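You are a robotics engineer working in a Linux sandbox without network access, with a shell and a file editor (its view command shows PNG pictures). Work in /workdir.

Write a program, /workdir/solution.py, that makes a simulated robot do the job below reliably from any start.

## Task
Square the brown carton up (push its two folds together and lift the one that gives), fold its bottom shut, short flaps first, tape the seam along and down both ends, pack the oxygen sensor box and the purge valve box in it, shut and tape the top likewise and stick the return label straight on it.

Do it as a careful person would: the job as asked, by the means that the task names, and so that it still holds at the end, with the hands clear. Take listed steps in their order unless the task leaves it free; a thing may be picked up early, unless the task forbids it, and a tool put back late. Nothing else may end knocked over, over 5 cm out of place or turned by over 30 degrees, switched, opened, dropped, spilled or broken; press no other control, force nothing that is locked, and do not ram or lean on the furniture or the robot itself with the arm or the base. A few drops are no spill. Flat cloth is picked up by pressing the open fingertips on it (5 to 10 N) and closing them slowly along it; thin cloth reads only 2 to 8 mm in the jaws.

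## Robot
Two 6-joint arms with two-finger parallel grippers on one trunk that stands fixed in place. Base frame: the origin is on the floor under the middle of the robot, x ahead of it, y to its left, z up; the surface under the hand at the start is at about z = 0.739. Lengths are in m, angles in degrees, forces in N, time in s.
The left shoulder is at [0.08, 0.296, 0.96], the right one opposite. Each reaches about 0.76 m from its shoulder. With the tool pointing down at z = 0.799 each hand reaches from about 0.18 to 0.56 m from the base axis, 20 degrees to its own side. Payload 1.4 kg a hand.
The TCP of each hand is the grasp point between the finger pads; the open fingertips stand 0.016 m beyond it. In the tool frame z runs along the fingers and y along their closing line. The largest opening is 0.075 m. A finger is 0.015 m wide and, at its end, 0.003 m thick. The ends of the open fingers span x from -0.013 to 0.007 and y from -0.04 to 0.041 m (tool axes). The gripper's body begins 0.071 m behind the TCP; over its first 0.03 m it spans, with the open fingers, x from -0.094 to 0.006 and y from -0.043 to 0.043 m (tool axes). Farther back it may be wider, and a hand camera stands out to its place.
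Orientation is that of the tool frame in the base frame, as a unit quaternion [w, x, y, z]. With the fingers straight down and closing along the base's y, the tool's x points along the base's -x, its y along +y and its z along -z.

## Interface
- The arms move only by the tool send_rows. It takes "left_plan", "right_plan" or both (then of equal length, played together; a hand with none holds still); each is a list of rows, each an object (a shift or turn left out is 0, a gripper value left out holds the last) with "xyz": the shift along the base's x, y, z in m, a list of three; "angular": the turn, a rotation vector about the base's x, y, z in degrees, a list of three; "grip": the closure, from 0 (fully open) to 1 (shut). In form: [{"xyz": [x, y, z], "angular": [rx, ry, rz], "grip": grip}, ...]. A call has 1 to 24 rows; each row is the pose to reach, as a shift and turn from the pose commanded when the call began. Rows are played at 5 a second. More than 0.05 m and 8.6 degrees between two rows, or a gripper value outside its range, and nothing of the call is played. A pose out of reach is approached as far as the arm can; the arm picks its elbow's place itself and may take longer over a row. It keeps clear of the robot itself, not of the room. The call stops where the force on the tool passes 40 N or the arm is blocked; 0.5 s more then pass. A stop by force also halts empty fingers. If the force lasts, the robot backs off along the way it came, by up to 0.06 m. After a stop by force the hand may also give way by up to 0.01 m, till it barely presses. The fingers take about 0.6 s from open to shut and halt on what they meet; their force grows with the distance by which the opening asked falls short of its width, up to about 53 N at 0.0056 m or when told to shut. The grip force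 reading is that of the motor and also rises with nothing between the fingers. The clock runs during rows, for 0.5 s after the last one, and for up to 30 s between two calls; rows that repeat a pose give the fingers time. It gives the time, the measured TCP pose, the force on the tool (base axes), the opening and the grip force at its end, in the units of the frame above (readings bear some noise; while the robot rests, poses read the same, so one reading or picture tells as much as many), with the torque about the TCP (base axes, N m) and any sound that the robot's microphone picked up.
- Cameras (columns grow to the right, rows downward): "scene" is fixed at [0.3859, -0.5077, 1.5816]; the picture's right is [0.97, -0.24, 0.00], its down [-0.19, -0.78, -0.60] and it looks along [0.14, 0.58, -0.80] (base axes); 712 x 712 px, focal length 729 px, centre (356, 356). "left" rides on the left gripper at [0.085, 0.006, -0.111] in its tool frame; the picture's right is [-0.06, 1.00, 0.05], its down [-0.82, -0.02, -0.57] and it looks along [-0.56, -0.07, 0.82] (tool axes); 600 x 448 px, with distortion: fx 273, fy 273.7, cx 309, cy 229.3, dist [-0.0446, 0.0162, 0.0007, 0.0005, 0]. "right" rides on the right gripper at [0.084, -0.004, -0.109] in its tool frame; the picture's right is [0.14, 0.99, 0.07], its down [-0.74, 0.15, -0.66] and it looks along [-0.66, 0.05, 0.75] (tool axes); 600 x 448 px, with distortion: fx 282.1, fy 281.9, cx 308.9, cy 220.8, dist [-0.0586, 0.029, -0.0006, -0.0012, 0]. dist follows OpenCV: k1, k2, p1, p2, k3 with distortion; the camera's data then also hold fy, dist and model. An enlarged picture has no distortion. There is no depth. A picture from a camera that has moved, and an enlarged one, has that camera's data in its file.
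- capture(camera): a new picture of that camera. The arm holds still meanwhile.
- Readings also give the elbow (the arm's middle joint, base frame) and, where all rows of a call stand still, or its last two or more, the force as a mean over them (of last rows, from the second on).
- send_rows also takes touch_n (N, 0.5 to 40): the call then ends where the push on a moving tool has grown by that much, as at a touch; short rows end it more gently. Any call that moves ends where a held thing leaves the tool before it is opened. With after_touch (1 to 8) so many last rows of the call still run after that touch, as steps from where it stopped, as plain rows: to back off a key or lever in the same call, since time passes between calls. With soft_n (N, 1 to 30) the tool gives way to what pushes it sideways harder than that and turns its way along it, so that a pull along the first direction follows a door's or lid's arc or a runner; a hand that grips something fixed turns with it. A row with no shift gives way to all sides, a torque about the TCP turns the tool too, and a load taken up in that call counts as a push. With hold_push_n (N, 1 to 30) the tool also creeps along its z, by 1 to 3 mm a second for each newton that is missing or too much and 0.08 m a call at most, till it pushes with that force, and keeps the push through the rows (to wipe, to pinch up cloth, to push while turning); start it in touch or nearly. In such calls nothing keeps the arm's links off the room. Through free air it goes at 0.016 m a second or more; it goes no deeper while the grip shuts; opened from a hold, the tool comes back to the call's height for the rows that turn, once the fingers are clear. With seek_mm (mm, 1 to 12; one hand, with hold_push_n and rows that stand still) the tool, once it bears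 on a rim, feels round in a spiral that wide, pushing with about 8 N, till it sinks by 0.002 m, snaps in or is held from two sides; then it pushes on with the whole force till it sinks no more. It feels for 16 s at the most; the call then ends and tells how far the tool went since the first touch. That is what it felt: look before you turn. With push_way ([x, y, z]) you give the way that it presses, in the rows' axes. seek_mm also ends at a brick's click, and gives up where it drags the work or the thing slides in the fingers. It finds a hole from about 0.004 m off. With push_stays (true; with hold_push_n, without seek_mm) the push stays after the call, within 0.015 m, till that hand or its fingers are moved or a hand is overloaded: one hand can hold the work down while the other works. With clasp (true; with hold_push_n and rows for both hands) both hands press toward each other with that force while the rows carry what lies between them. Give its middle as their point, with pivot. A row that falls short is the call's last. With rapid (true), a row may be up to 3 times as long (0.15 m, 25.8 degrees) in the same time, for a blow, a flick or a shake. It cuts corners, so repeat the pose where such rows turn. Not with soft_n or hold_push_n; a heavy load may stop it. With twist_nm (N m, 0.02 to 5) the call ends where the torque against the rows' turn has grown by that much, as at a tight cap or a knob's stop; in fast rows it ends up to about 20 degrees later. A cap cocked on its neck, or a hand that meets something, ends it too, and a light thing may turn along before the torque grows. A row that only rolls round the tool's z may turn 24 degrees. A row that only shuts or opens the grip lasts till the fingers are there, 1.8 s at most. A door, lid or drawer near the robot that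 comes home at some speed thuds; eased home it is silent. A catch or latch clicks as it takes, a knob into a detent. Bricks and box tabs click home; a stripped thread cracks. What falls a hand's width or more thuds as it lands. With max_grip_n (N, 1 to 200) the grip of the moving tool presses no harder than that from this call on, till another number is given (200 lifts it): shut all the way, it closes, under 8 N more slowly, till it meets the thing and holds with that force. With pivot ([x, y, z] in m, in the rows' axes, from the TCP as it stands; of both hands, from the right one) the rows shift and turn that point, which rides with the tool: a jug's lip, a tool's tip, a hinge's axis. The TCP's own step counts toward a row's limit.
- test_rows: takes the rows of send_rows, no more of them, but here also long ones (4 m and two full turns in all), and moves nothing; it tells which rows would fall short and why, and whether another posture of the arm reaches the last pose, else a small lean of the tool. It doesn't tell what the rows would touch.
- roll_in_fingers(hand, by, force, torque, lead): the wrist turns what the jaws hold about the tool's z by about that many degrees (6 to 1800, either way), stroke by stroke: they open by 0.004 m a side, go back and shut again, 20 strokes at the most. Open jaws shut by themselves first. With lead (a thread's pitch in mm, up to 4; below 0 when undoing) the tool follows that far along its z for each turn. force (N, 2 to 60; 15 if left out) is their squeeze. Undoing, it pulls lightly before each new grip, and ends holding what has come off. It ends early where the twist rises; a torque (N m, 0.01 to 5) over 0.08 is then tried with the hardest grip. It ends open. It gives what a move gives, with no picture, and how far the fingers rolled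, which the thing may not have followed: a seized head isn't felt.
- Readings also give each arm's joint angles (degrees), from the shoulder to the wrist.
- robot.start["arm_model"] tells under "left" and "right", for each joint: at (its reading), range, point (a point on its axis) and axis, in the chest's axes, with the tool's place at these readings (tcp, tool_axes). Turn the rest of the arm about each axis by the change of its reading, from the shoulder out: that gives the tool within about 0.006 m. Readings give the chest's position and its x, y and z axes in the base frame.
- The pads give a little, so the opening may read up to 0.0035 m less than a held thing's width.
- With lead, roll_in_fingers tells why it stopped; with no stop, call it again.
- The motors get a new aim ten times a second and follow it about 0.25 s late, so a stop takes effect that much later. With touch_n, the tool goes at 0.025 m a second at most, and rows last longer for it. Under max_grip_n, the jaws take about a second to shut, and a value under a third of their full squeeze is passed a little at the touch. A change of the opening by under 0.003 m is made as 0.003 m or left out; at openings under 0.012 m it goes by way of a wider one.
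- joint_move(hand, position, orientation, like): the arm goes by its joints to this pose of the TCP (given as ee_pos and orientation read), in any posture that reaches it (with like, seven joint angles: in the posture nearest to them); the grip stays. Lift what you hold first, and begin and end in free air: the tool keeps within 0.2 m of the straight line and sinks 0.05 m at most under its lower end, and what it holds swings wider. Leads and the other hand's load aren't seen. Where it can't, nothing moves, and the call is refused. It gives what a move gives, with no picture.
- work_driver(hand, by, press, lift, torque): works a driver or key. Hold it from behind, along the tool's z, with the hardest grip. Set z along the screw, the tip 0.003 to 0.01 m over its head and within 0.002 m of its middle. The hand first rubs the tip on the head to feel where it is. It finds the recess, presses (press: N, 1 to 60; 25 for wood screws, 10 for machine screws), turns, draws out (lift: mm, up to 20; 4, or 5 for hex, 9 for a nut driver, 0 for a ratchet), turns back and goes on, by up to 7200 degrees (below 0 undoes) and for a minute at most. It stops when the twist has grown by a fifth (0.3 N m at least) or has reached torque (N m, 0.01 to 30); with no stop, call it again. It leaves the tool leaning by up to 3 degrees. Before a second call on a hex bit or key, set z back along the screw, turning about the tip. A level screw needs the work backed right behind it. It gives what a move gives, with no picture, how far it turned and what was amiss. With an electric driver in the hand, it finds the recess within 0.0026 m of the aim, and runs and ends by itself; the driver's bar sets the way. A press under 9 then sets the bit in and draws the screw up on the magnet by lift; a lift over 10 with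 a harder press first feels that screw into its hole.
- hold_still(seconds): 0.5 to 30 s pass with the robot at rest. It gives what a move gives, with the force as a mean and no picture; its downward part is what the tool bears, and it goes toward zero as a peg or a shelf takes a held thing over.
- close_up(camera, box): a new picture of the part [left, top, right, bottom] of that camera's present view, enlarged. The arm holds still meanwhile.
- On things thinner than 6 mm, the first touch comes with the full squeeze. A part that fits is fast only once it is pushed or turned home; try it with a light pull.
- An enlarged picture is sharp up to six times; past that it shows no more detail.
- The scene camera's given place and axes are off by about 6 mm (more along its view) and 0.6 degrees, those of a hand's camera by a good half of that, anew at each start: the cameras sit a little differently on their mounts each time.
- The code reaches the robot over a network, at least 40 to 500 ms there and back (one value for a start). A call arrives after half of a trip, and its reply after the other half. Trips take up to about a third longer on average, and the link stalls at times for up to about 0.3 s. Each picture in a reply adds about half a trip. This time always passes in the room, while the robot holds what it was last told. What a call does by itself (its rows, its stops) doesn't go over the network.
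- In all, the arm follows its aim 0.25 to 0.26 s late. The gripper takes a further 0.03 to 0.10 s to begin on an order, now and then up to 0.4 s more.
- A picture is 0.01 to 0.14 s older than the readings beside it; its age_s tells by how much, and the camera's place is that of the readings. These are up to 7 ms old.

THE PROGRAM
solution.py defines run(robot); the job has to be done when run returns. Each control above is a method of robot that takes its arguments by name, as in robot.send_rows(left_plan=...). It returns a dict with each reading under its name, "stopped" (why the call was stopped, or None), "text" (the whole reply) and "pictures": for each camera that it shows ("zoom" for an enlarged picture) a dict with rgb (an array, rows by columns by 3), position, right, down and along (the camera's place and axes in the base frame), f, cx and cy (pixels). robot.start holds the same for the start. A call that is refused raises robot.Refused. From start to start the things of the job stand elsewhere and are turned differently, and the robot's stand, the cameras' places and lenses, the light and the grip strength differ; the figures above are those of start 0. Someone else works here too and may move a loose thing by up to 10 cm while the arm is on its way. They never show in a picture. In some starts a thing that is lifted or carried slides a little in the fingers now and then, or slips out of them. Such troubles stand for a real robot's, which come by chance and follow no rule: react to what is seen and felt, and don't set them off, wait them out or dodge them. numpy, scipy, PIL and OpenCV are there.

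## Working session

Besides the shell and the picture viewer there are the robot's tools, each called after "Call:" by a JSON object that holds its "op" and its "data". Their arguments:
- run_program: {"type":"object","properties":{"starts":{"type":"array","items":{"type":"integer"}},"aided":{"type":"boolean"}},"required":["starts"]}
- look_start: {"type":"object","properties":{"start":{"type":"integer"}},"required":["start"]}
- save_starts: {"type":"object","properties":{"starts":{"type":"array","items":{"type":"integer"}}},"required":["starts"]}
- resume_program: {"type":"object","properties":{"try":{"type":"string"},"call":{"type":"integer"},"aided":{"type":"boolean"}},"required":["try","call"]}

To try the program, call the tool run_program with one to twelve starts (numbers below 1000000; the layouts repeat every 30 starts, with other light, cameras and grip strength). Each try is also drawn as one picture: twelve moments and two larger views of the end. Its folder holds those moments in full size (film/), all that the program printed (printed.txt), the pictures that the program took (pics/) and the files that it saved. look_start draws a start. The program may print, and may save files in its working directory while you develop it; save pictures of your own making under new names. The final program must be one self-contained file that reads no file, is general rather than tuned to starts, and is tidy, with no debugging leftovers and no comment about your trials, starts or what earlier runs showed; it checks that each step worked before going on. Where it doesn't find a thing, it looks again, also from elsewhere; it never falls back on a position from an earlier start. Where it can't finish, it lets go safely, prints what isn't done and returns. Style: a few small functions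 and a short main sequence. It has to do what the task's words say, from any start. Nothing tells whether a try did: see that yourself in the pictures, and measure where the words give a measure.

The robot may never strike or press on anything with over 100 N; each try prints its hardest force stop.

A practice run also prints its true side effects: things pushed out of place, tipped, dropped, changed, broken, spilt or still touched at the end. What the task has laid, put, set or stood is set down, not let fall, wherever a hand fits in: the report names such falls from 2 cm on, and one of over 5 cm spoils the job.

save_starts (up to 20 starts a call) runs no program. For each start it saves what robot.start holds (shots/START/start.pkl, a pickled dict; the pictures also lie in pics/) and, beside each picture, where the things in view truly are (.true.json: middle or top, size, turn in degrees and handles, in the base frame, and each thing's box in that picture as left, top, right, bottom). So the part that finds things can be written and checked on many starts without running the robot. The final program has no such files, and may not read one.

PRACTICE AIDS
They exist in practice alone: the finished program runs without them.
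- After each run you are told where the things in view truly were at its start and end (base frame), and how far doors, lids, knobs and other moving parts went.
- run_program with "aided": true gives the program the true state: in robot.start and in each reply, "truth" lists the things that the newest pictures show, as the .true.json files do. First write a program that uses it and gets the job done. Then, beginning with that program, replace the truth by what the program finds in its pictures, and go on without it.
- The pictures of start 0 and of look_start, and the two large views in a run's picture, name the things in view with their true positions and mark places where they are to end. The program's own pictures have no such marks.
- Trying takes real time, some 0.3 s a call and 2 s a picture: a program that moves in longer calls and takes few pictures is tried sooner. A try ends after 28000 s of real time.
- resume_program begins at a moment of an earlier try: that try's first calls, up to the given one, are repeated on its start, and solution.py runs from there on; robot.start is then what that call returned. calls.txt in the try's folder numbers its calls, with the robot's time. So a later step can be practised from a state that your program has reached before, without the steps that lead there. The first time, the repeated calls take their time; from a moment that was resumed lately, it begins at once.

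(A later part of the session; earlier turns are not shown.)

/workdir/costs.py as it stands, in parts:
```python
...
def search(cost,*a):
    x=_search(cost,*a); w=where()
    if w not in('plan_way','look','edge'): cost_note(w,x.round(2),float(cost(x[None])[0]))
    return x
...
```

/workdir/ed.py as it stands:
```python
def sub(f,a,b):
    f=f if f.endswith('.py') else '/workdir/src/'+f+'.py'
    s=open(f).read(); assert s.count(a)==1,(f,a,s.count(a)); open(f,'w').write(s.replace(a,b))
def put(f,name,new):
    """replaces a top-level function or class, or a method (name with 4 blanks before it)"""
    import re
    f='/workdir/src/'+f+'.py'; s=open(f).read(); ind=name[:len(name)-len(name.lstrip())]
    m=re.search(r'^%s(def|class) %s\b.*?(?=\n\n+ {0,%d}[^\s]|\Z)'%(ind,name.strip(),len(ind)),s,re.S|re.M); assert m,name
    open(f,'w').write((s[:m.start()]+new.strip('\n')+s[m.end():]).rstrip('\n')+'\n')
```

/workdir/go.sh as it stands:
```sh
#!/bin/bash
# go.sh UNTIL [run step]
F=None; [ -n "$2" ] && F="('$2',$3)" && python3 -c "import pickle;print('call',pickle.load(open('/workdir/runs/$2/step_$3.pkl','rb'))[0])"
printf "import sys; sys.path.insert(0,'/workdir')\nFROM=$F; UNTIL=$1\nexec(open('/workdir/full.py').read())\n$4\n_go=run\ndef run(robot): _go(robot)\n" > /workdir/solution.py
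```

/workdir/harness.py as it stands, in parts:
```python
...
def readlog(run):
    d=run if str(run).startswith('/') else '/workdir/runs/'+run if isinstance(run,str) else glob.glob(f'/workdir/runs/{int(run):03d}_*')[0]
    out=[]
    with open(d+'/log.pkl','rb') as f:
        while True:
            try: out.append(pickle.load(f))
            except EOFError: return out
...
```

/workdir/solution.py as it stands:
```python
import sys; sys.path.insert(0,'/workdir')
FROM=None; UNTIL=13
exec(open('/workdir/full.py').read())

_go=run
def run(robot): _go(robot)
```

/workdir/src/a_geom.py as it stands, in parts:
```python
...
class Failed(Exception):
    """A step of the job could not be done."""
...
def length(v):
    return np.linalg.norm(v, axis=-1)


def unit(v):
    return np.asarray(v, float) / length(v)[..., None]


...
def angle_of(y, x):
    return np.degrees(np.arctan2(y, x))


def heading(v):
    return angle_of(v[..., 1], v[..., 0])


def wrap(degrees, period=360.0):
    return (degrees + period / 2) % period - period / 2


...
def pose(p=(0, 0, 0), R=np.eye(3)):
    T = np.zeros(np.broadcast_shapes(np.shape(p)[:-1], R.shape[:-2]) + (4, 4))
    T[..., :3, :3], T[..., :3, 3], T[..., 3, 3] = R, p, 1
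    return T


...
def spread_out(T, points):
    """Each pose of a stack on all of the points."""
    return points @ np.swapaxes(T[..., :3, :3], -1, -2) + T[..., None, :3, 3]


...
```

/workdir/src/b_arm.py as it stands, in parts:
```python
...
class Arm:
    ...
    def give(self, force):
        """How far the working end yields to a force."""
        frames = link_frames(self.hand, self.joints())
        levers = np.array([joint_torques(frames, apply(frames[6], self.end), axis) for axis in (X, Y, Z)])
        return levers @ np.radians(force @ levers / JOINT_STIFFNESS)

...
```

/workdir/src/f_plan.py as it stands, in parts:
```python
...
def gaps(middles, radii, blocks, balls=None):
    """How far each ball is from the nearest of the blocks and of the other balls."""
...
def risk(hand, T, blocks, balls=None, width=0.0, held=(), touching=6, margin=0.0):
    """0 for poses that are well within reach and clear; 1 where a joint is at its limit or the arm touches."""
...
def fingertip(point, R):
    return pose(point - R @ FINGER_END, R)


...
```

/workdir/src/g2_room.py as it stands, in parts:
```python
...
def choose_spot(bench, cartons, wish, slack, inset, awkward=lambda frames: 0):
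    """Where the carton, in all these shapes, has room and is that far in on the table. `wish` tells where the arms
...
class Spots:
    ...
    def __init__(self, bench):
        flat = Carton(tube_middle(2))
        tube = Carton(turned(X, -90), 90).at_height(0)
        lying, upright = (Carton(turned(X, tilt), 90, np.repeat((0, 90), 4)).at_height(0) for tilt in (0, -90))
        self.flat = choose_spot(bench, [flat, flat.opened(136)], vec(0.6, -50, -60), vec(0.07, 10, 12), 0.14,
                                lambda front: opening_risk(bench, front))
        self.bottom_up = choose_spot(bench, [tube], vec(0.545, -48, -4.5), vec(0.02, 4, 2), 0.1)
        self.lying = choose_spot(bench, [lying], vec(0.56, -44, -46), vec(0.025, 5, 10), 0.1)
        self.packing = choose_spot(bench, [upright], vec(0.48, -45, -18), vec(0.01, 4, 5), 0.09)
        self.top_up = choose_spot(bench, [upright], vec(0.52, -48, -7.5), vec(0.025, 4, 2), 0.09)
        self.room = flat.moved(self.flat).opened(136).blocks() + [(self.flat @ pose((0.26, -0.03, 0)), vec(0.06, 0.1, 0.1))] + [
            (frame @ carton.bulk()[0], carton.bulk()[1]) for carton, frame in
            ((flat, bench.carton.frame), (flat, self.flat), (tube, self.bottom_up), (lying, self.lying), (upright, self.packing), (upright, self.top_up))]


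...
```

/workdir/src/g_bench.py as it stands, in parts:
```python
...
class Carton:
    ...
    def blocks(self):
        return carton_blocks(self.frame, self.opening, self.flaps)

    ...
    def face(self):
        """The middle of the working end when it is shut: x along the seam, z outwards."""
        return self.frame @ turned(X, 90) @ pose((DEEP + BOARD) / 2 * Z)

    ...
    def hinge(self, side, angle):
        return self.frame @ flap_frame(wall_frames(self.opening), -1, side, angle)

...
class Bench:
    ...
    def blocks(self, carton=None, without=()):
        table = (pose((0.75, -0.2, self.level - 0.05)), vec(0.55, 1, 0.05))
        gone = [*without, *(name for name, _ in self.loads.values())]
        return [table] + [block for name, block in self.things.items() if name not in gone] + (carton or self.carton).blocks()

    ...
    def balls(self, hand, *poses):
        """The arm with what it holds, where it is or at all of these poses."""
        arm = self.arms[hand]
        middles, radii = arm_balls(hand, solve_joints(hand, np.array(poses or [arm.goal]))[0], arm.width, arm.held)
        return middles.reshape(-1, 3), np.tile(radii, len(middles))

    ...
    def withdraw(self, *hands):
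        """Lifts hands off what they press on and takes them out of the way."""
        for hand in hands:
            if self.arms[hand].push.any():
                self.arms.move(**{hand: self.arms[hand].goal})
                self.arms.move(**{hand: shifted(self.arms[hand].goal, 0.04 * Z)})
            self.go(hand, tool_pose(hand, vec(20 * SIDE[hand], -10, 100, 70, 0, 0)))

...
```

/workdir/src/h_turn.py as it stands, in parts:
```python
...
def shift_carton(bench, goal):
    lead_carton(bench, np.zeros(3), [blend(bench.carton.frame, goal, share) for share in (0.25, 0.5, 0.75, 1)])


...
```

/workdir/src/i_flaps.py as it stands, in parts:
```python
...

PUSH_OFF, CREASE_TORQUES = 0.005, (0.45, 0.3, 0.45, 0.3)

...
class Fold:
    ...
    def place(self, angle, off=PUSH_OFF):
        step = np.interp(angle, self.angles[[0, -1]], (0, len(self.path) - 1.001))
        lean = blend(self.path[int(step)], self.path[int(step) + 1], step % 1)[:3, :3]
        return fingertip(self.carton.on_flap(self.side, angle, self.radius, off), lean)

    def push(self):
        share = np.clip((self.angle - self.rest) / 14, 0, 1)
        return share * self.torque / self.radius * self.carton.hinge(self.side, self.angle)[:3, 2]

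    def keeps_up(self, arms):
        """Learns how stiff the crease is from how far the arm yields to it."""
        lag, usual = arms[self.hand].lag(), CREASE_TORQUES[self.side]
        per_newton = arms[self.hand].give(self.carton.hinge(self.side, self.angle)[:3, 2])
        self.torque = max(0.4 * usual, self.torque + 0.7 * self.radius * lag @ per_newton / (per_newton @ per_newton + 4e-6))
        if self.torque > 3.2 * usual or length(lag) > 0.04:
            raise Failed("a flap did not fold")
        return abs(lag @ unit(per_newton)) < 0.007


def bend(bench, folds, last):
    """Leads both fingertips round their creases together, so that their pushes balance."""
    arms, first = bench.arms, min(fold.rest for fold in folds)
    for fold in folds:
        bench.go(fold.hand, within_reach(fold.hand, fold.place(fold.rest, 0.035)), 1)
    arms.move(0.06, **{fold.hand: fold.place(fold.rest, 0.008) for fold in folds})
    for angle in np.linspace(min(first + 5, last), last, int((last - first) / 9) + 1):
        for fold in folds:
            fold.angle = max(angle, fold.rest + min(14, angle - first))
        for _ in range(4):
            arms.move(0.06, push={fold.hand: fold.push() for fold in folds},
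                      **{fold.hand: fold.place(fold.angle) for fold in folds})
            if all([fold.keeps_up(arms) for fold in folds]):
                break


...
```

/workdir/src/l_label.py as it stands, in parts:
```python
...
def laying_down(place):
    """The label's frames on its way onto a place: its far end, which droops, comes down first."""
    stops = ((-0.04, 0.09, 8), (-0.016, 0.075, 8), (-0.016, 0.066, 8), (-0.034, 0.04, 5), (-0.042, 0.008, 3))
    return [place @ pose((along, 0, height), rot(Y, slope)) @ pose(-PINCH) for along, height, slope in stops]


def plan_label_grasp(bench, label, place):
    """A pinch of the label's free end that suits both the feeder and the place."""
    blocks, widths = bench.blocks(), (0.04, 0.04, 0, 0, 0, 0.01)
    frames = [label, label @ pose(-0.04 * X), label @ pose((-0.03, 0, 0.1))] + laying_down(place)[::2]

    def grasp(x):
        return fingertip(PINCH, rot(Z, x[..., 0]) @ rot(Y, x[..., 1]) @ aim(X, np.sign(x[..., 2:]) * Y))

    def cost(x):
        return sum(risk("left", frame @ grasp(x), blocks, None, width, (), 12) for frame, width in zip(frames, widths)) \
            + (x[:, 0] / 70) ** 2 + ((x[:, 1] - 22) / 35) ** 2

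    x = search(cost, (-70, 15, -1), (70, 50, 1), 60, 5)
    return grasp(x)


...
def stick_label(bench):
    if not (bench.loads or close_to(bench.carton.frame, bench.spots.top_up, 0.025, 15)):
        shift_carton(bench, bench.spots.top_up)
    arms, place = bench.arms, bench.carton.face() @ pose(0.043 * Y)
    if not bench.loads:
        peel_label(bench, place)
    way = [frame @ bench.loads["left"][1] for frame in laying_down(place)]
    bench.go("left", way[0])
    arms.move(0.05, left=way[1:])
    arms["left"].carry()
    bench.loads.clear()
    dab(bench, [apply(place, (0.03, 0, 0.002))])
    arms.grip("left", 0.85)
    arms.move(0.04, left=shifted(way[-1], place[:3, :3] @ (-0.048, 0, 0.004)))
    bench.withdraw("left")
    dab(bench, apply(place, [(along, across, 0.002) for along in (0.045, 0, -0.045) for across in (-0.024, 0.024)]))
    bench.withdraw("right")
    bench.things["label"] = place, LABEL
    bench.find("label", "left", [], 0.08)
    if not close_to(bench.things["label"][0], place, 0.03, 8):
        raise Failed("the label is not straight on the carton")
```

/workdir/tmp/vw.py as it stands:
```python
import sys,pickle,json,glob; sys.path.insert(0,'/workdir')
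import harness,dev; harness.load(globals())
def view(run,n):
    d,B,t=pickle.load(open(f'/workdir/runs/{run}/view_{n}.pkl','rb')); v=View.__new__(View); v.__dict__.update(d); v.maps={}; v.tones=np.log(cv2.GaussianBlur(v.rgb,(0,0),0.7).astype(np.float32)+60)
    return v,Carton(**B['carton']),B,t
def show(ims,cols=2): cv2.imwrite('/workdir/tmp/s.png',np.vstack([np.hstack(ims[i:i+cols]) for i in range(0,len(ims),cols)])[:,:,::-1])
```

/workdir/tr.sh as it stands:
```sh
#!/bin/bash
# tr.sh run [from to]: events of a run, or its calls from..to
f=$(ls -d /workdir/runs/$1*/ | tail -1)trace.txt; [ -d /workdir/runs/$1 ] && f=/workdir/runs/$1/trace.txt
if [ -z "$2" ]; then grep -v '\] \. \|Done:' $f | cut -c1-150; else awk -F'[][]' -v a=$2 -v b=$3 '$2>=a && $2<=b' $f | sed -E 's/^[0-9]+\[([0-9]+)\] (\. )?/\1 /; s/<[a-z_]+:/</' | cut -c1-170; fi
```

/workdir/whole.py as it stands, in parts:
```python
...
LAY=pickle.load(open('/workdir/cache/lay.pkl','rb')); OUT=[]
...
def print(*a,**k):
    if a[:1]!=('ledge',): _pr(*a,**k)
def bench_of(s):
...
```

```bash
cd /workdir && python3 - <<'E'
from ed import *
sub('i_flaps','PUSH_OFF, CREASE_TORQUES = 0.005, (0.45, 0.3, 0.45, 0.3)','PUSH_OFF, CREASE_TORQUES, SPRINGY_ANGLE = 0.005, (0.39, 0.24, 0.39, 0.24), 29')
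put('i_flaps','    push','''
    def push(self):
        share = np.clip((self.angle - self.rest) / SPRINGY_ANGLE, 0, 1)
        return share * self.torque / self.radius * self.carton.hinge(self.side, self.angle - 3)[:3, 2]
''')
put('i_flaps','    keeps_up','''
    def keeps_up(self, arms):
        """Learns how stiff the crease is from how far the arm yields to it."""
        lag, usual = arms[self.hand].lag(), CREASE_TORQUES[self.side]
        per_newton = arms[self.hand].give(self.carton.hinge(self.side, self.angle)[:3, 2])
        missing = lag @ per_newton / (per_newton @ per_newton + 4e-6)
        self.torque = max(0.88 * usual, self.torque + self.radius * missing)
        if self.torque > 3.5 * usual or length(lag) > 0.04:
            raise Failed("a flap did not fold")
        return lag @ unit(per_newton) < 0.006
''')
sub('i_flaps','min(14, angle - first)','min(SPRINGY_ANGLE, angle - first)')
E
sed -i '1i import warnings; warnings.filterwarnings("ignore")' harness.py; ./go.sh 6 125_start13 4
```

```text
call 91
```

Call:
{"op": "resume_program", "data": {"try": "125_start13", "call": 91, "aided": true}}

```text
start 13: the program ran to its end; ended at 646 s after 167 calls; force stops 0; side effects: none; picture: runs/126_start13/film.png
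truly, at the start (base frame, m): brown carton middle [0.509, -0.089, 0.745], turned -84.0 degrees; oxygen sensor box middle [0.38, 0.187, 0.761], turned -126.0 degrees; brown carton inside top [0.465, -0.094, 0.832], turned -84.0 degrees; purge valve box middle [0.512, 0.249, 0.763], turned -8.0 degrees; return label middle [0.613, 0.155, 0.819], turned -86.0 degrees; brown carton front bottom flap middle [0.416, -0.099, 0.745], turned to 0.0 degrees (shut 90.0, open 0.0); brown carton left bottom flap middle [0.416, -0.064, 0.752], turned to 0.0 degrees (shut 90.0, open 0.0); brown carton back bottom flap middle [0.435, -0.268, 0.755], turned to 0.0 degrees (shut 90.0, open 0.0); brown carton left wall middle [0.506, -0.054, 0.752], turned to 2.0 degrees (shut 90.0, open 0.0); brown carton right bottom flap middle [0.443, -0.302, 0.748], turned to -0.0 degrees (shut 90.0, open 0.0); brown carton back wall middle [0.529, -0.257, 0.755], turned to 178.0 degrees (shut 90.0, open 0.0); brown carton right wall middle [0.532, -0.293, 0.748], turned to 2.0 degrees (shut 90.0, open 0.0); brown carton left top flap middle [0.595, -0.044, 0.752], turned to 0.0 degrees (shut 90.0, open 0.0); brown carton front top flap middle [0.603, -0.078, 0.745], turned to 0.0 degrees (shut 90.0, open 0.0); brown carton back top flap middle [0.622, -0.247, 0.755], turned to 0.0 degrees (shut 90.0, open 0.0); label feeder middle [0.639, 0.157, 0.781], turned -86.0 degrees
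truly, at the end (base frame, m): brown carton middle [0.366, -0.164, 0.88], turned -51.0 degrees; oxygen sensor box middle [0.38, 0.187, 0.761], turned -126.0 degrees; brown carton inside top [0.433, -0.109, 0.925], turned -51.0 degrees; purge valve box middle [0.512, 0.249, 0.763], turned -8.0 degrees; return label middle [0.613, 0.155, 0.819], turned -86.0 degrees; brown carton front bottom flap middle [0.399, -0.137, 0.93], turned to 90.4 degrees (shut 90.0, open 0.0); brown carton right bottom flap middle [0.486, -0.172, 0.924], turned to 93.3 degrees (shut 90.0, open 0.0); brown carton right wall middle [0.512, -0.206, 0.88], turned to 87.9 degrees (shut 90.0, open 0.0); brown carton front top flap middle [0.366, -0.163, 0.786], turned to 0.5 degrees (shut 90.0, open 0.0); brown carton back bottom flap middle [0.471, -0.086, 0.93], turned to 90.3 degrees (shut 90.0, open 0.0); brown carton left bottom flap middle [0.384, -0.051, 0.922], turned to 96.7 degrees (shut 90.0, open 0.0); brown carton right top flap middle [0.512, -0.206, 0.79], turned to 0.0 degrees (shut 90.0, open 0.0); red tape gun middle [0.443, -0.67, 0.772], turned 18.0 degrees; brown carton left wall middle [0.358, -0.017, 0.88], turned to 87.9 degrees (shut 90.0, open 0.0); brown carton back wall middle [0.504, -0.059, 0.88], turned to 92.1 degrees (shut 90.0, open 0.0)
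truly, parts that move: brown carton front bottom flap turns from 90 (shut) to 0 (open) degrees: 0 at the start, -2.8 to 90.4 on the way, 90.4 at the end; brown carton left bottom flap turns from 90 (shut) to 0 (open) degrees: 0 at the start, 0 to 161.4 on the way, 96.7 at the end; brown carton back bottom flap turns from 90 (shut) to 0 (open) degrees: 0 at the start, -4.9 to 90.4 on the way, 90.3 at the end; brown carton left wall turns from 90 (shut) to 0 (open) degrees: 2 at the start, 2 to 135 on the way, 87.9 at the end; brown carton right bottom flap turns from 90 (shut) to 0 (open) degrees: -0 at the start, -0 to 155.3 on the way, 93.3 at the end; brown carton back wall turns from 90 (shut) to 0 (open) degrees: 178 at the start, 45 to 178 on the way, 92.1 at the end; brown carton right wall turns from 90 (shut) to 0 (open) degrees: 2 at the start, 2 to 135 on the way, 87.9 at the end; brown carton left top flap turns from 90 (shut) to 0 (open) degrees: 0 at the start, 0 to 0 on the way, -0 at the end
calls 258 501 s real
```

```bash
cd /workdir && python3 tmp/tq.py 126 | head -0; ./tr.sh 126 0 999 | grep 'bend:\|fold_long' | sed 's/ F [-0-9 ]*//g; s/, [-0-9 ]* op [0-9]*//; s/:[0-9<]*//' | cut -c1-90
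```

```text
128 bend off 2 0 0 fl -1 28 0 29 | 1 1 0; 0 1 0
129 bend off 2 0 0 fl -1 31 0 33 | 2 -1 0; -2 2 -2
130 bend off 2 0 0 fl -1 40 0 41 | 2 0 -1; -1 1 -2
131 bend off 2 0 0 fl -1 49 0 48 | 2 0 -1; -1 1 -2
132 bend off 2 0 0 fl -1 58 0 55 | 1 1 1; -1 1 -2
133 bend off 2 0 0 fl -1 63 0 63 | 1 0 0; 1 -1 1
134 bend off 2 0 0 fl -1 72 0 70 | 1 1 1; 0 -1 1
135 bend off 2 0 0 fl -1 81 0 80 | 2 0 1; 1 0 1
136 bend off 2 0 0 fl -1 93 0 93 | 2 0 -2; 0 0 -1
137 bend off 2 0 0 fl -1 104 0 101 | 2 0 0; 1 -2 -3
138 bend off 2 0 0 fl -1 113 0 112 | 2 1 -2; 0 -1 -2
139 bend off 2 0 0 fl -1 119 0 125 | -2 1 -3; 0 -1 0
140 bend off 2 0 0 fl -1 129 0 133 | -1 1 -2; 0 -2 0
141 bend off 2 0 0 fl -1 138 0 139 | 1 0 1; 0 -2 0
142 bend off 2 0 0 fl -1 149 0 151 | 0 2 -1; 1 -3 -1
143 bend off 2 0 0 fl -1 155 0 160 | -1 1 -1; 0 -1 1
185 bend off 2 -1 0 fl 21 93 19 97 | 0 1 2; 0 0 0
186 bend off -4 -5 0 fl 23 93 21 97 | 0 1 1; 2 0 1
187 bend off -4 -5 0 fl 30 93 30 97 | 1 2 -1; 1 -1 0
188 bend off -4 -5 0 fl 38 93 38 97 | 3 1 0; 1 -1 0
189 bend off -4 -5 0 fl 47 93 43 97 | 5 4 -1; 1 -1 -1
190 bend off -4 -5 0 fl 56 93 50 97 | 3 2 -3; 1 0 -2
191 bend off -4 -5 0 fl 64 93 59 97 | 4 2 -2; -1 -1 -2
192 bend off -4 -5 0 fl 72 93 69 97 | 4 2 -2; -1 -1 -2
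193 bend off -4 -6 0 fl 82 93 82 97 | 2 -1 -4; -1 -2 -3
194 bend off -3 -5 0 fl 90 93 90 97 | 2 -1 -2; -1 -1 -3
195 fold_long_flaps off -3 -5 0 fl 90 93 90 97 | -4 -3 -2; -1 -1 -4
196 fold_long_flaps off -2 -4 0 fl 90 93 90 97 | -2 -1 0; 0 -1 -4
197 fold_long_flaps off -2 -4 0 fl 90 93 90 97 | -3 -2 -3; -1 1 -3
198 fold_long_flaps off -2 -4 0 fl 90 93 90 97 | -3 -2 -3; -2 1 -1
199 fold_long_flaps off -2 -4 0 fl 90 93 90 97 | -5 -1 -6; -1 1 -1
```

```bash
cd /workdir && for r in 119_start2 119_start3 119_start7 119_start8 119_start10 125_start11 125_start6 125_start12 125_start14; do echo $r $(./tr.sh $r | grep '^10.*seen' | tail -1 | sed 's/.*off//; s/op.*//') $(./tr.sh $r | grep '^11.*found\|^11.*cost\|^11.*seen' | sed 's/found label//; s/label off//'); done; ./tr.sh 125_start14 0 999 | grep 'peel\|stick_label\|dab' | head -12 | sed 's/op [-0-9]* fl [-0-9 ]*//' | cut -c1-150
```

```text
119_start2 0 1 1, 0 0 0 11[718] 0.85 0 0 -5, 1 tilt 0 11[718] cost plan_label_grasp [-47.02 31.6 -0.75] 0.61 11[763] 0.89 -2 0 -2, 1 tilt 0
119_start3 -1 0 1, 0 0 -1 11[539] 0.87 3 0 -6, -0 tilt 0 11[582] 0.89 -1 0 -2, -0 tilt 1
119_start7 -1 0 1, 0 0 0 11[531] 0.85 1 0 -3, -0 tilt 0 11[575] 0.89 0 0 -2, 0 tilt 1
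119_start8 -1 0 0, 0 0 0 11[515] 0.85 1 -1 -5, 0 tilt 0 11[559] 0.89 0 0 -2, 0 tilt 0
119_start10 0 -1 0, 0 0 0 11[534] 0.85 1 -1 -3, 0 tilt 0 11[578] 0.89 1 0 1, 0 tilt 0
125_start11 -1 0 0, 0 0 -1 11[538] 0.87 2 -1 -5, -0 tilt 0 11[581] 0.88 1 -1 -1, 0 tilt 0
125_start6 0 0 0, 0 0 0 11[558] 0.87 3 -4 -4, 0 tilt 0 11[602] 0.89 1 2 -1, -0 tilt 0
125_start12 -1 -1 1, 0 0 0 11[568] 0.87 0 0 -3, 1 tilt 0 11[611] 0.89 0 -1 -2, 1 tilt 0
125_start14 -2 2 0, 0 0 0 11[544] 0.84 -1 2 -3, 0 tilt 0 11[589] 0.89 -5 0 -1, 0 tilt 0
547 peel_label:50<67 off -2 2 0, 0 0 0 | -1 0 0 F -3 0 3 ; -2 -2 -2 F 1 0 2 
548 peel_label:53<67 off -2 2 0, 0 0 0 | -2 1 -3 F 0 0 -2 ; -2 -2 -2 F 0 0 2 
549 peel_label:55<67 off -2 2 0, 0 0 0 | 1 1 3 F -4 1 -1 ; -2 -2 -2 F 1 1 1 
550 peel_label:59<67 off -2 2 0, 0 0 0 | -3 0 0 F 2 1 -2 ; -2 -2 -2 F 0 -1 1 label off -11 2 -32, -7 tilt 47 
552 stick_label:70 off -2 1 0, 0 0 0 | 5 -3 10 F 1 0 3 ; -2 -2 -2 F 0 1 0 label off -1 -6 -2, -6 tilt 10 
555 dab:37<73 off -2 1 0, 0 0 0 | 5 -3 11 F 1 1 3 ; 1 -2 2 F -1 0 1 
556 dab:38<73 off -2 1 0, 0 0 0 | 4 -3 10 F 2 -1 2 ; 0 -1 1 F -2 0 9 
557 stick_label:74 off -3 1 0, 0 0 0 | 2 -1 5 F -1 1 1 ; 0 -1 -2 F -1 0 8 
558 stick_label:75 off -3 1 0, 0 0 0 | 0 0 -2 F 5 -2 -2 ; 0 -1 -2 F 0 0 9 
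560 dab:35<77 off -3 1 0, 0 0 0 | -2 -2 0 F 0 -1 -1 ; -6 -3 -7 F 0 0 -1 
562 dab:37<77 off -3 1 0, 0 0 0 | -2 -2 0 F 0 0 -2 ; 1 -2 1 F 1 1 1 
563 dab:38<77 off -3 1 0, 0 0 0 | -2 -2 0 F 1 -1 -2 ; 0 -2 -3 F 2 1 9 
```

```bash
cd /workdir && for r in 118_start2 118_start4 118_start5 119_start2 119_start3 119_start7 119_start8 119_start10 125_start11 125_start6 125_start12 125_start14; do echo $r $(grep -h '^11.*\] \. .*label off' runs/$r/trace.txt | sed 's/.*label off/|/'); done; cat src/e_fit.py src/e2_find.py | grep -v '^$' | sed -n '/^def find_edges/,/^class Calib/p;/^def looks_of/,/^def table_edges/p' | cut -c1-170
```

```text
118_start2
118_start4
118_start5
119_start2 | -6 5 -27, -9 tilt 42 | -7 2 -27, -11 tilt 48 | 1 -6 2, -8 tilt 21
119_start3 | -6 5 -33, -5 tilt 47 | -7 5 -33, -7 tilt 55 | 5 -1 -2, -5 tilt 9
119_start7 | -9 1 -31, -1 tilt 45 | -9 1 -31, -1 tilt 52 | 3 1 -1, -1 tilt 1
119_start8 | -9 0 -33, -4 tilt 44 | -8 0 -32, -6 tilt 52 | 4 -3 -3, -4 tilt 7
119_start10 | -10 0 -32, -3 tilt 46 | -9 2 -30, -3 tilt 55 | 5 -2 1, -3 tilt 5
125_start11 | -7 -1 -33, -6 tilt 45 | -6 0 -31, -7 tilt 53 | 5 -4 -1, -6 tilt 8
125_start6 | -7 -1 -32, -5 tilt 46 | -8 3 -29, -6 tilt 54 | 4 -2 1, -4 tilt 7
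125_start12 | -8 -1 -30, 1 tilt 44 | -7 -2 -30, 1 tilt 50 | 3 -1 -2, 1 tilt 1
125_start14 | -11 2 -32, -7 tilt 47 | -12 -2 -33, -8 tilt 54 | -1 -6 -2, -6 tilt 10
def find_edges(view, blocks, colour, reach, spacing=0.008):
    """Pairs points of the outline with the edges that the picture has within `reach` pixels of them."""
    index, local, pixels, sideways, alone = outline(view, blocks, spacing)
    if not len(index):
        return index, local, pixels, sideways, np.zeros(0, bool)
    steps = np.arange(-reach - 3, reach + 4)
    lines = pixels[:, None] + steps[:, None] * sideways[:, None]
    tones, own = sample(view.tones, lines), sample(view.coloured(colour), lines)
    hidden = sample(view.hidden, lines, 1) > 0
    change = np.linalg.norm(tones[:, 4:-2] - tones[:, 2:-4], axis=2)
    fitting = own[:, :-6] * np.where(alone[:, None], 1 - own[:, 6:], own[:, 6:]) * ~(hidden[:, :-6] | hidden[:, 6:])
    peaks = np.pad((change[:, 1:-1] >= change[:, :-2]) & (change[:, 1:-1] > change[:, 2:]), ((0, 0), (1, 1)))
    score = peaks * (change > 0.06) * (fitting > 0.3) * np.sqrt(change) * fitting * (1 - 0.5 * abs(steps[3:-3]) / reach)
    rows, best = np.arange(len(index)), np.clip(score.argmax(1), 1, 2 * reach - 1)
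    a, b, c = (change[rows, best + k] for k in (-1, 0, 1))
    offset = best - reach + np.clip((a - c) / (2 * (a - 2 * b + c) - 1e-9), -0.5, 0.5)
    seen = ~hidden[:, reach:reach + 7].any(1)
    return index[seen], local[seen], (pixels + offset[:, None] * sideways)[seen], sideways[seen], score[rows, best][seen] > 0
def edge_misses(views, edges, blocks):
    return np.concatenate([np.sum((view.pixels(on_blocks(blocks, index, local)) - at) * way, 1)[found]
                           for view, (index, local, at, way, found) in zip(views, edges)])
def fit_shape(views, shape, start, spread, colour, reaches=(16, 10, 6, 4, 3), spacing=0.008):
    """Moves the blocks shape(x) onto the edges in the views; gives x and the share of the outline that fits."""
    x = np.array(start, float)
    for reach in reaches:
        edges = [find_edges(view, shape(x), colour, reach, spacing) for view in views]
        x = fit(lambda x: edge_misses(views, edges, shape(x)), start, spread, (reach / 2, reach / 4), x)
    return x, np.sum(abs(edge_misses(views, edges, shape(x))) < 2) / (5 + sum(len(edge[0]) for edge in edges))
# ------------------------------------------------------------ finding things
CELL = 0.005
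GROUND = vec(*np.mgrid[0.1:1.0:CELL, -1.0:0.7:CELL], 0)
def top_view(views, colour, points):
    """From -1 to 1 for each point of a grid: how surely the views show that colour there."""
    total, count = 0, 0.2
    for view in views:
        pixels = view.pixels(points)
        seen = sample(view.hidden, pixels, 1) == 0
        total, count = total + seen * (2 * sample(view.coloured(colour), pixels) - 1), count + seen
    return cv2.GaussianBlur(total / count, (0, 0), 0.8)
def locate(views, colour, blocks, near, radius, sectors):
    """For each sector of turns: the frame around `near` in which the blocks' plan shows best. The best comes first."""
    plans = [apply(T, corners(CELL / 2 - half, half - CELL / 2)) @ near[:3, :3].T for T, half in blocks]
    layer = top_view(views, colour, GROUND + (near[2, 3] + plans[0][:, 2].max()) * Z)
    reach, afar = int(length(np.array(plans)).max() / CELL) + 5, length(GROUND[..., :2] - near[:2, 3]) > radius
    def best_place(turn):
        inside = np.zeros((2 * reach + 1,) * 2, np.uint8)
        for plan in plans:
            cells = np.round(apply(turned(Z, turn), plan)[:, 1::-1] / CELL + reach)
            cv2.fillConvexPoly(inside, cv2.convexHull(cells.astype(np.int32)), 1)
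        ring = cv2.dilate(inside, cv2.getStructuringElement(cv2.MORPH_ELLIPSE, (9, 9))) - inside
        score = cv2.filter2D(layer, -1, inside / inside.sum() - ring / ring.sum()) - 2 * afar
        return score.max(), turn, GROUND.reshape(-1, 3)[score.argmax()] + near[2, 3] * Z
    found = [best_of(best_place(turn) for turn in range(sector - 25, sector + 35, 5)) for sector in sectors]
    return [pose(place, rot(Z, turn) @ near[:3, :3]) for _, turn, place in sorted(found, key=lambda match: -match[0])]
def nudged(frame, x):
    return pose(frame[:3, 3] + x[..., :3], rot(Z, x[..., 3]) @ frame[:3, :3])
def looks_of(name, half):
def looks_of(name, half):
    """The colour by which a thing is known, and its parts that have it."""
    """The colour by which a thing is known, and its parts that have it."""
    return {"gun": ("red", GUN_RED), "label": ("white", LABEL_WHITE)}.get(name, (name, [(np.eye(4), 0.98 * half)]))
    return {"gun": ("red", GUN_RED), "label": ("white", LABEL_WHITE)}.get(name, (name, [(np.eye(4), 0.98 * half)]))
def match_thing(views, name, frame, half):
def match_thing(views, name, frame, half):
    """Fits a thing from a rough frame on: the share that fits, the frame and the half sizes."""
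    """Fits a thing from a rough frame on: the share that fits, the frame and the half sizes."""
    colour, blocks = looks_of(name, half)
    colour, blocks = looks_of(name, half)
    stretch = 0.06 if name in BOXES and len(views) > 8 else 1e-4
    stretch = 0.06 if name in BOXES and len(views) > 8 else 1e-4
    x, share = fit_shape(views, lambda x: [(nudged(frame, x) @ T, (1 + x[4]) * size) for T, size in blocks],
    x, share = fit_shape(views, lambda x: [(nudged(frame, x) @ T, (1 + x[4]) * size) for T, size in blocks],
                         np.zeros(5), (0.015, 0.015, 0.002, 10, stretch), colour)
                         np.zeros(5), (0.015, 0.015, 0.002, 10, stretch), colour)
    return share, nudged(frame, x), (1 + x[4]) * half
    return share, nudged(frame, x), (1 + x[4]) * half
def best_of(matches):
def best_of(matches):
    return max(matches, key=lambda match: match[0])
    return max(matches, key=lambda match: match[0])
def balance_colours(arms, views, front):
def balance_colours(arms, views, front):
    """Sets each camera's colour cast so that the flat carton shows in the same brown in both."""
    """Sets each camera's colour cast so that the flat carton shows in the same brown in both."""
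    points = apply(front, vec(*np.mgrid[-0.08:0.26:0.04, -0.11:0.12:0.03], 0))
    points = apply(front, vec(*np.mgrid[-0.08:0.26:0.04, -0.11:0.12:0.03], 0))
    for hand, arm in arms.items():
    for hand, arm in arms.items():
        pixels = [(view, view.pixels(points)) for view in views if view.hand == hand]
        pixels = [(view, view.pixels(points)) for view in views if view.hand == hand]
        colours = np.concatenate([sample(view.rgb, at)[sample(view.hidden, at, 1) == 0] for view, at in pixels])
        colours = np.concatenate([sample(view.rgb, at)[sample(view.hidden, at, 1) == 0] for view, at in pixels])
        arm.cast = np.log((np.median(colours, 0) + 6) / (168, 136, 95)).astype(np.float32)
        arm.cast = np.log((np.median(colours, 0) + 6) / (168, 136, 95)).astype(np.float32)
    for view in views:
    for view in views:
        view.cast, view.maps = arms[view.hand].cast, {}
        view.cast, view.maps = arms[view.hand].cast, {}
def table_edges(views, level):
def table_edges(views, level):
    """Frames on the table's near, left and right edge, with x onto the table."""
    layer = top_view(views, "grey", GROUND + level * Z)
    def edge(rough, shift, turn, first, last):
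        def frames(x):
            return rough @ pose(x[..., :1] * X, rot(Z, x[..., 1]))
        def greyness(x, inwards):
            points = np.stack([apply(frames(x), (inwards, y, 0)) for y in np.linspace(first, last, 40)], 1)
            return sample(layer, (points - GROUND[0, 0])[..., 1::-1] / CELL, -0.5).mean(1)
        return frames(search(lambda x: sum(greyness(x, -d) - greyness(x, d) for d in (0.008, 0.016)), (-shift, -turn), (shift, turn)))
    near = edge(pose((0.29, 0, level)), 0.15, 25, -0.6, 0.4)
    return [near, edge(near @ pose((0.15, 0.5, 0), rot(Z, -90)), 0.25, 1, -0.13, 0.13),
            edge(near @ pose((0.15, -0.85, 0), rot(Z, 90)), 0.2, 1, -0.13, 0.13)]
```

```bash
cd /workdir && cat > tmp/lab.py <<'E'
exec(open('/workdir/tmp/vw.py').read())
import re
for d in sorted(sum((glob.glob(f'/workdir/runs/{r}_*') for r in sys.argv[1:]),[])):
    run=d.split('/')[-1]; T=[l for l in open(d+'/trace.txt') if l.startswith('11[')]; N=lambda l:int(re.search(r'\[(\d+)\]',l).group(1))
    F=[N(l) for l in T if 'found label' in l]
    if len(F)<2: continue
    n=[N(l) for l in T if '. peel_label' in l][0]; v,C,B,t=view(run,F[-1]); fed=B['things']['feeder'][0]
    e=[e for e in harness.readlog(run) if e['n']==n][0]; R=fed[:3,:3].T@e['arms']['left']['goal'][:3,:3]; y=R[:,1]*np.sign(R[2,1])
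    L,c=t['return label'],t['brown carton front top flap']; p=rot(Z,-t['brown carton']['yaw'])@(np.array(L['centre'])-c['centre'])
    print(run,'yaw %.0f pad pitch %.0f roll %.0f cam %d'%(heading(R[:,2]),angle_of(y[0],y[2]),angle_of(y[1],y[2]),np.sign(R[1,0])),'|',*[l.split('label off')[1].strip()+' |' for l in T if '] . ' in l and 'label off' in l][-2:],'end',wrap(L['yaw']+90-t['brown carton']['yaw']),(1000*p).round())
E
python3 tmp/lab.py 119 125
```

```text
119_start10 yaw -9 pad pitch 33 roll -6 cam -1 | -9 2 -30, -3 tilt 55 | 5 -2 1, -3 tilt 5 | end -2.0 [ 4. -1.  2.]
119_start2 yaw -47 pad pitch 23 roll -24 cam -1 | -7 2 -27, -11 tilt 48 | 1 -6 2, -8 tilt 21 | end -2.0 [ 7. -1.  2.]Traceback (most recent call last):
  File "/workdir/tmp/lab.py", line 4, in <module>
    run=d.split('/')[-1]; T=[l for l in open(d+'/trace.txt') if l.startswith('11[')]; N=lambda l:int(re.search(r'\[(\d+)\]',l).group(1))
                                        ~~~~^^^^^^^^^^^^^^^^
FileNotFoundError: [Errno 2] No such file or directory: '/workdir/runs/119_start2x/trace.txt'
```

```bash
cd /workdir && rm -r runs/119_start2x; python3 tmp/lab.py 119 125 | tail -7
```

```text
119_start3 yaw -21 pad pitch 32 roll -13 cam -1 | -7 5 -33, -7 tilt 55 | 5 -1 -2, -5 tilt 9 | end -6.0 [ 7. -1.  2.]
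119_start7 yaw -1 pad pitch 32 roll -1 cam -1 | -9 1 -31, -1 tilt 52 | 3 1 -1, -1 tilt 1 | end -1.0 [5. 1. 2.]
119_start8 yaw -16 pad pitch 32 roll -10 cam -1 | -8 0 -32, -6 tilt 52 | 4 -3 -3, -4 tilt 7 | end -1.0 [ 6. -0.  2.]
125_start11 yaw -17 pad pitch 32 roll -11 cam -1 | -6 0 -31, -7 tilt 53 | 5 -4 -1, -6 tilt 8 | end -3.0 [ 7. -2.  2.]
125_start12 yaw -0 pad pitch 32 roll -0 cam -1 | -7 -2 -30, 1 tilt 50 | 3 -1 -2, 1 tilt 1 | end 1.0 [7. 0. 2.]
125_start14 yaw -21 pad pitch 34 roll -15 cam -1 | -12 -2 -33, -8 tilt 54 | -1 -6 -2, -6 tilt 10 | end -5.0 [ 7. -1.  2.]
125_start6 yaw -16 pad pitch 32 roll -10 cam -1 | -8 3 -29, -6 tilt 54 | 4 -2 1, -4 tilt 7 | end -1.0 [4. 1. 2.]
```

```bash
cd /workdir && python3 - <<'E'
from ed import *
sub('l_label','rot(Z, x[..., 0]) @ rot(Y, x[..., 1]) @ aim','rot(Y, x[..., 1]) @ rot(Z, x[..., 0]) @ aim')
sub('l_label','''"""A pinch of the label's free end that suits both the feeder and the place."""''','''"""A pinch of the label's free end that suits both the feeder and the place, and bends it but does not twist it."""''')
E
cat > tmp/t9.py <<'E'
import sys; sys.argv=['x']; __name__='t'
exec(open('/workdir/whole.py').read())
print=_pr
def cost_note(what,x,v):
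    if what=='plan_label_grasp' or (what.startswith('way') and v>0.9): OUT.append(f'{x} {v:.2f}')
for s in sorted(LAY):
    B=bench_of(s); B.withdraw(*HANDS); OUT.clear(); B.carton=Carton(B.spots.top_up,90,np.full(8,90)); del B.things['green'],B.things['blue']
    stick_label(B); print(s,*OUT,end=' | ')
E
python3 tmp/t9.py; ./go.sh 12 125_start14 11
```

```text
0 [ 2.01 31.15 -0.6 ] 0.17 | 1 [ 3.   31.34 -0.75] 0.15 | 2 [-46.91  26.27  -0.86] 2.55 | 3 [-16.62  35.51  -0.6 ] 0.31 | 4 [ 2.01 31.15 -0.6 ] 0.17 | 5 [ 2.03 31.57 -0.11] 0.16 | 6 [-33.47  34.46  -0.98] 0.71 | 7 [-1.39 31.88 -0.63] 0.17 | 8 [-17.51  34.67  -1.  ] 0.31 | 9 [-2.18 31.96 -0.88] 0.19 | 10 [-7.57 33.42 -0.15] 0.22 | 11 [-1.63 32.42 -0.48] 0.18 | 12 [-0.7  31.74 -0.42] 0.18 | 13 [ 0.41 32.27 -0.68] 0.19 | 14 [-14.97  34.67   0.41] 0.26 | 15 [ 2.51 31.46 -0.92] 0.17 | 16 [-18.19  33.36   0.13] 0.31 | 18 [-14.06  49.59   0.29] 0.78 | call 541
```

```bash
cd /workdir && cat > tmp/t10.py <<'E'
import sys; sys.argv=['x']; __name__='t'
exec(open('/workdir/whole.py').read())
print=_pr
for s in (2,6,18):
    B=bench_of(s); B.carton=Carton(B.spots.top_up,90,np.full(8,90)); del B.things['green'],B.things['blue']
    label=B.things.pop('label')[0]; place=B.carton.face()@pose(0.043*Y); g=plan_label_grasp(B,label,place)
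    print(s,label[:3,3].round(3),round(heading(label[:3,0])),B.carton.frame[:3,3].round(3))
    for f,w in zip([label, label @ pose(-0.04 * X), label @ pose((-0.03, 0, 0.1))] + laying_down(place)[::2],(0.04,0.04,0,0,0,0.01)):
        r=risk('left',f@g,B.blocks(),None,w,(),12)
        if r>0.15: print('  ',round(r,2),why('left',f@g,B.blocks(),None,w,(),12))
E
python3 tmp/t10.py
```

```text
2 [0.595 0.072 0.803] 22 [ 0.408 -0.087  0.778]
   0.25 [ -23   54  129  -76    5 -108] spare 10 
   1.64 [-21  61  75  32  70 -35] spare 18 fing-things -2
6 [0.637 0.042 0.808] 9 [ 0.408 -0.087  0.784]
   0.22 [-22  47  93  14  56 -53] spare 32 body-things 11
18 [0.634 0.084 0.809] 27 [ 0.408 -0.087  0.787]
```

Call:
{"op": "resume_program", "data": {"try": "125_start14", "call": 541, "aided": true}}

```text
start 14: the program ran to its end; ended at 1333 s after 51 calls; force stops 0; side effects: none; picture: runs/127_start14/film.png
truly, at the start (base frame, m): brown carton middle [0.369, -0.229, 0.737], turned -82.0 degrees; oxygen sensor box middle [0.351, -0.006, 0.754], turned -41.0 degrees; brown carton inside top [0.324, -0.235, 0.824], turned -82.0 degrees; purge valve box middle [0.347, 0.118, 0.758], turned -25.0 degrees; return label middle [0.475, 0.109, 0.81], turned -82.0 degrees; brown carton left wall middle [0.364, -0.194, 0.744], turned to 2.0 degrees (shut 90.0, open 0.0); brown carton back wall middle [0.391, -0.397, 0.747], turned to 178.0 degrees (shut 90.0, open 0.0); brown carton front bottom flap middle [0.276, -0.241, 0.737], turned to 0.0 degrees (shut 90.0, open 0.0); brown carton left bottom flap middle [0.275, -0.206, 0.744], turned to 0.0 degrees (shut 90.0, open 0.0); brown carton back bottom flap middle [0.298, -0.41, 0.747], turned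 to 0.0 degrees (shut 90.0, open 0.0); brown carton front top flap middle [0.462, -0.216, 0.737], turned to 0.0 degrees (shut 90.0, open 0.0); brown carton left top flap middle [0.453, -0.182, 0.744], turned to 0.0 degrees (shut 90.0, open 0.0); brown carton back top flap middle [0.484, -0.384, 0.747], turned to 0.0 degrees (shut 90.0, open 0.0); brown carton right wall middle [0.396, -0.432, 0.74], turned to 2.0 degrees (shut 90.0, open 0.0); brown carton right bottom flap middle [0.307, -0.444, 0.74], turned to -0.0 degrees (shut 90.0, open 0.0); brown carton right top flap middle [0.485, -0.42, 0.74], turned to -0.0 degrees (shut 90.0, open 0.0)
truly, at the end (base frame, m): brown carton middle [0.475, -0.061, 0.787], turned -59.0 degrees; return label middle [0.44, -0.091, 0.84], turned -148.0 degrees; brown carton right top flap middle [0.442, -0.176, 0.831], turned to 94.4 degrees (shut 90.0, open 0.0); brown carton back top flap middle [0.367, -0.133, 0.838], turned to 89.8 degrees (shut 90.0, open 0.0); brown carton right wall middle [0.465, -0.213, 0.788], turned to 88.0 degrees (shut 90.0, open 0.0); brown carton back wall middle [0.33, -0.155, 0.788], turned to 92.0 degrees (shut 90.0, open 0.0); brown carton front top flap middle [0.438, -0.083, 0.838], turned to 90.4 degrees (shut 90.0, open 0.0); red tape gun middle [0.453, -0.66, 0.764], turned 21.0 degrees; brown carton left top flap middle [0.363, -0.04, 0.832], turned to 93.3 degrees (shut 90.0, open 0.0); label feeder middle [0.501, 0.113, 0.773], turned -82.0 degrees
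truly, parts that move: brown carton left wall turns from 90 (shut) to 0 (open) degrees: 2 at the start, 2 to 135 on the way, 88 at the end; brown carton back wall turns from 90 (shut) to 0 (open) degrees: 178 at the start, 45 to 178 on the way, 92 at the end; brown carton front bottom flap turns from 90 (shut) to 0 (open) degrees: 0 at the start, -3.2 to 90.5 on the way, 90 at the end; brown carton left bottom flap turns from 90 (shut) to 0 (open) degrees: 0 at the start, 0 to 163.4 on the way, 93.1 at the end; brown carton back bottom flap turns from 90 (shut) to 0 (open) degrees: 0 at the start, -6.1 to 90.4 on the way, 90 at the end; brown carton front top flap turns from 90 (shut) to 0 (open) degrees: 0 at the start, -51.4 to 90.5 on the way, 90.4 at the end; brown carton left top flap turns from 90 (shut) to 0 (open) degrees: 0 at the start, -0.3 to 153.6 on the way, 93.3 at the end; brown carton back top flap turns from 90 (shut) to 0 (open) degrees: 0 at the start, -50.4 to 89.9 on the way, 89.8 at the end
calls 592 94 s real
```

```bash
cd /workdir && python3 - <<'E'
from ed import *
put('l_label','plan_label_grasp','''
def label_grasp(turn, slope, camera_way):
    """A pinch of the label's free end that bends it but does not twist it."""
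    return fingertip(PINCH, rot(Y, slope) @ rot(Z, turn) @ aim(X, -Y) @ rot(Z, 180 * (camera_way > 0)))


def feeder_risk(bench, places):
    """0 where the shut carton, standing at these places, leaves the hand room at the feeder."""
    middles, radii = bench.balls("left", bench.things["label"][0] @ pose(-0.04 * X) @ label_grasp(-15, 36, -1))
    room = gaps(spread_out(inv(places), middles), radii, [(np.eye(4), vec(LONG / 2, SHORT / 2, DEEP) + BOARD)]).min(-1)
    return np.maximum(0, 1 - room / 0.025) ** 2


def plan_label_grasp(bench, label, place):
    """The pinch that best suits both the feeder and the place."""
    blocks, widths = bench.blocks(), (0.04, 0.04, 0, 0, 0, 0.01)
    frames = [label, label @ pose(-0.04 * X), label @ pose((-0.03, 0, 0.1))] + laying_down(place)[::2]

    def cost(x):
        return (x[:, 0] / 70) ** 2 + ((x[:, 1] - 22) / 35) ** 2 + sum(
            risk("left", frame @ label_grasp(*x.T), blocks, None, width, (), 12) for frame, width in zip(frames, widths))

    return label_grasp(*search(cost, (-70, 15, -1), (70, 50, 1), 60, 5))
''')
sub('l_label','''bench.spots.top_up, 0.025, 15)):
        shift_carton(bench, bench.spots.top_up)''','''bench.spots.labelling, 0.025, 15)):
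        shift_carton(bench, bench.spots.labelling)''')
sub('g2_room','''        self.room = ''','''        self.labelling = choose_spot(bench, [upright], vec(0.52, -48, -7.5), vec(0.04, 6, 10), 0.09,
                                     lambda places: feeder_risk(bench, places))
        self.room = ''')
E
sed -i 's/stick_label(B); print(s,/stick_label(B); print(s,(1000*(B.spots.labelling-B.spots.top_up)[:2,3]).round(),/' tmp/t9.py; python3 tmp/t9.py
```

```text
0 [ 0. -0.] [ 2.01 31.15 -0.6 ] 0.17 | 1 [ 0. -0.] [ 3.   31.34 -0.75] 0.15 | 2 [-37. -27.] [-18.5   46.36   0.07] 0.67 | 3 [-8. -6.] [-16.62  35.51  -0.6 ] 0.31 | 4 [0. 0.] [ 2.01 31.15 -0.6 ] 0.17 | 5 [0. 0.] [ 2.03 31.57 -0.11] 0.16 | 6 [-6. -4.] [-33.47  34.46  -0.98] 0.71 | 7 [0. 0.] [-1.39 31.88 -0.63] 0.17 | 8 [-8. -7.] [-17.51  34.67  -1.  ] 0.31 | 9 [1. 1.] [-2.18 31.96 -0.88] 0.19 | 10 [0. 0.] [-7.57 33.42 -0.15] 0.22 | 11 [ 2. -2.] [-1.63 32.42 -0.48] 0.18 | 12 [ 0. -0.] [-0.7  31.74 -0.42] 0.18 | 13 [ 0. -1.] [ 0.41 32.27 -0.68] 0.19 | 14 [-3. -1.] [-14.97  34.67   0.41] 0.26 | 15 [-1. -0.] [ 2.51 31.46 -0.92] 0.17 | 16 [ 0. -0.] [-18.19  33.36   0.13] 0.31 | 18 [-10.  -8.] [-14.06  49.59   0.29] 0.78 | 
```

```bash
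cd /workdir && ./go.sh 12 119_start2 11 "def prepare(B): B.spots=Spots(B); peek('peel','stick')"
```

```text
call 716
```

Call:
{"op": "resume_program", "data": {"try": "119_start2", "call": 716, "aided": true}}

```text
start 2: the program ran to its end; ended at 1948 s after 133 calls; force stops 0; side effects: none; picture: runs/128_start2/film.png
truly, at the start (base frame, m): oxygen sensor box middle [0.313, 0.187, 0.749], turned -132.0 degrees; brown carton inside top [0.392, -0.187, 0.819], turned -49.0 degrees; purge valve box middle [0.474, 0.08, 0.752], turned 61.0 degrees; return label middle [0.586, 0.07, 0.806], turned -68.0 degrees; brown carton left bottom flap middle [0.335, -0.19, 0.739], turned to 0.0 degrees (shut 90.0, open 0.0); brown carton front bottom flap middle [0.355, -0.219, 0.732], turned to 0.0 degrees (shut 90.0, open 0.0); brown carton left wall middle [0.403, -0.131, 0.739], turned to 2.0 degrees (shut 90.0, open 0.0); brown carton left top flap middle [0.471, -0.072, 0.739], turned to 0.0 degrees (shut 90.0, open 0.0); brown carton front top flap middle [0.497, -0.096, 0.732], turned to 0.0 degrees (shut 90.0, open 0.0); brown carton back bottom flap middle [0.466, -0.348, 0.742], turned to 0.0 degrees (shut 90.0, open 0.0); brown carton back wall middle [0.537, -0.286, 0.742], turned to 178.0 degrees (shut 90.0, open 0.0); brown carton right bottom flap middle [0.491, -0.372, 0.735], turned to -0.0 degrees (shut 90.0, open 0.0); brown carton back top flap middle [0.608, -0.225, 0.742], turned to 0.0 degrees (shut 90.0, open 0.0)
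truly, at the end (base frame, m): brown carton middle [0.477, -0.055, 0.783], turned -66.0 degrees; return label middle [0.586, 0.07, 0.806], turned -68.0 degrees; brown carton right top flap middle [0.429, -0.166, 0.827], turned to 93.5 degrees (shut 90.0, open 0.0); brown carton back top flap middle [0.36, -0.114, 0.833], turned to 90.3 degrees (shut 90.0, open 0.0); brown carton right wall middle [0.448, -0.205, 0.783], turned to 87.7 degrees (shut 90.0, open 0.0); brown carton back wall middle [0.321, -0.132, 0.783], turned to 92.3 degrees (shut 90.0, open 0.0); brown carton front top flap middle [0.437, -0.073, 0.833], turned to 90.3 degrees (shut 90.0, open 0.0); red tape gun middle [0.456, -0.649, 0.759], turned 20.0 degrees; brown carton left top flap middle [0.368, -0.021, 0.827], turned to 93.0 degrees (shut 90.0, open 0.0)
truly, parts that move: brown carton left bottom flap turns from 90 (shut) to 0 (open) degrees: 0 at the start, -0.2 to 160.2 on the way, 89.7 at the end; brown carton front bottom flap turns from 90 (shut) to 0 (open) degrees: 0 at the start, -1.2 to 90.5 on the way, 90 at the end; brown carton left wall turns from 90 (shut) to 0 (open) degrees: 2 at the start, 2 to 135 on the way, 87.7 at the end; brown carton left top flap turns from 90 (shut) to 0 (open) degrees: 0 at the start, -0.1 to 155.1 on the way, 93 at the end; brown carton front top flap turns from 90 (shut) to 0 (open) degrees: 0 at the start, -3.9 to 90.4 on the way, 90.3 at the end; brown carton back bottom flap turns from 90 (shut) to 0 (open) degrees: 0 at the start, -3.7 to 90.4 on the way, 90 at the end; brown carton back wall turns from 90 (shut) to 0 (open) degrees: 178 at the start, 45 to 178 on the way, 92.3 at the end; brown carton right bottom flap turns from 90 (shut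) to 0 (open) degrees: -0 at the start, -0.1 to 155.5 on the way, 89.7 at the end
11[725] Trouble: out of reach
11[754] Trouble: out of reach
11[785] Trouble: out of reach
11[809] Trouble: out of reach
11[838] Trouble: out of reach
11[849] Stopped: a step went wrong five times. Not done: sticking the label on
calls 849 259 s real
```

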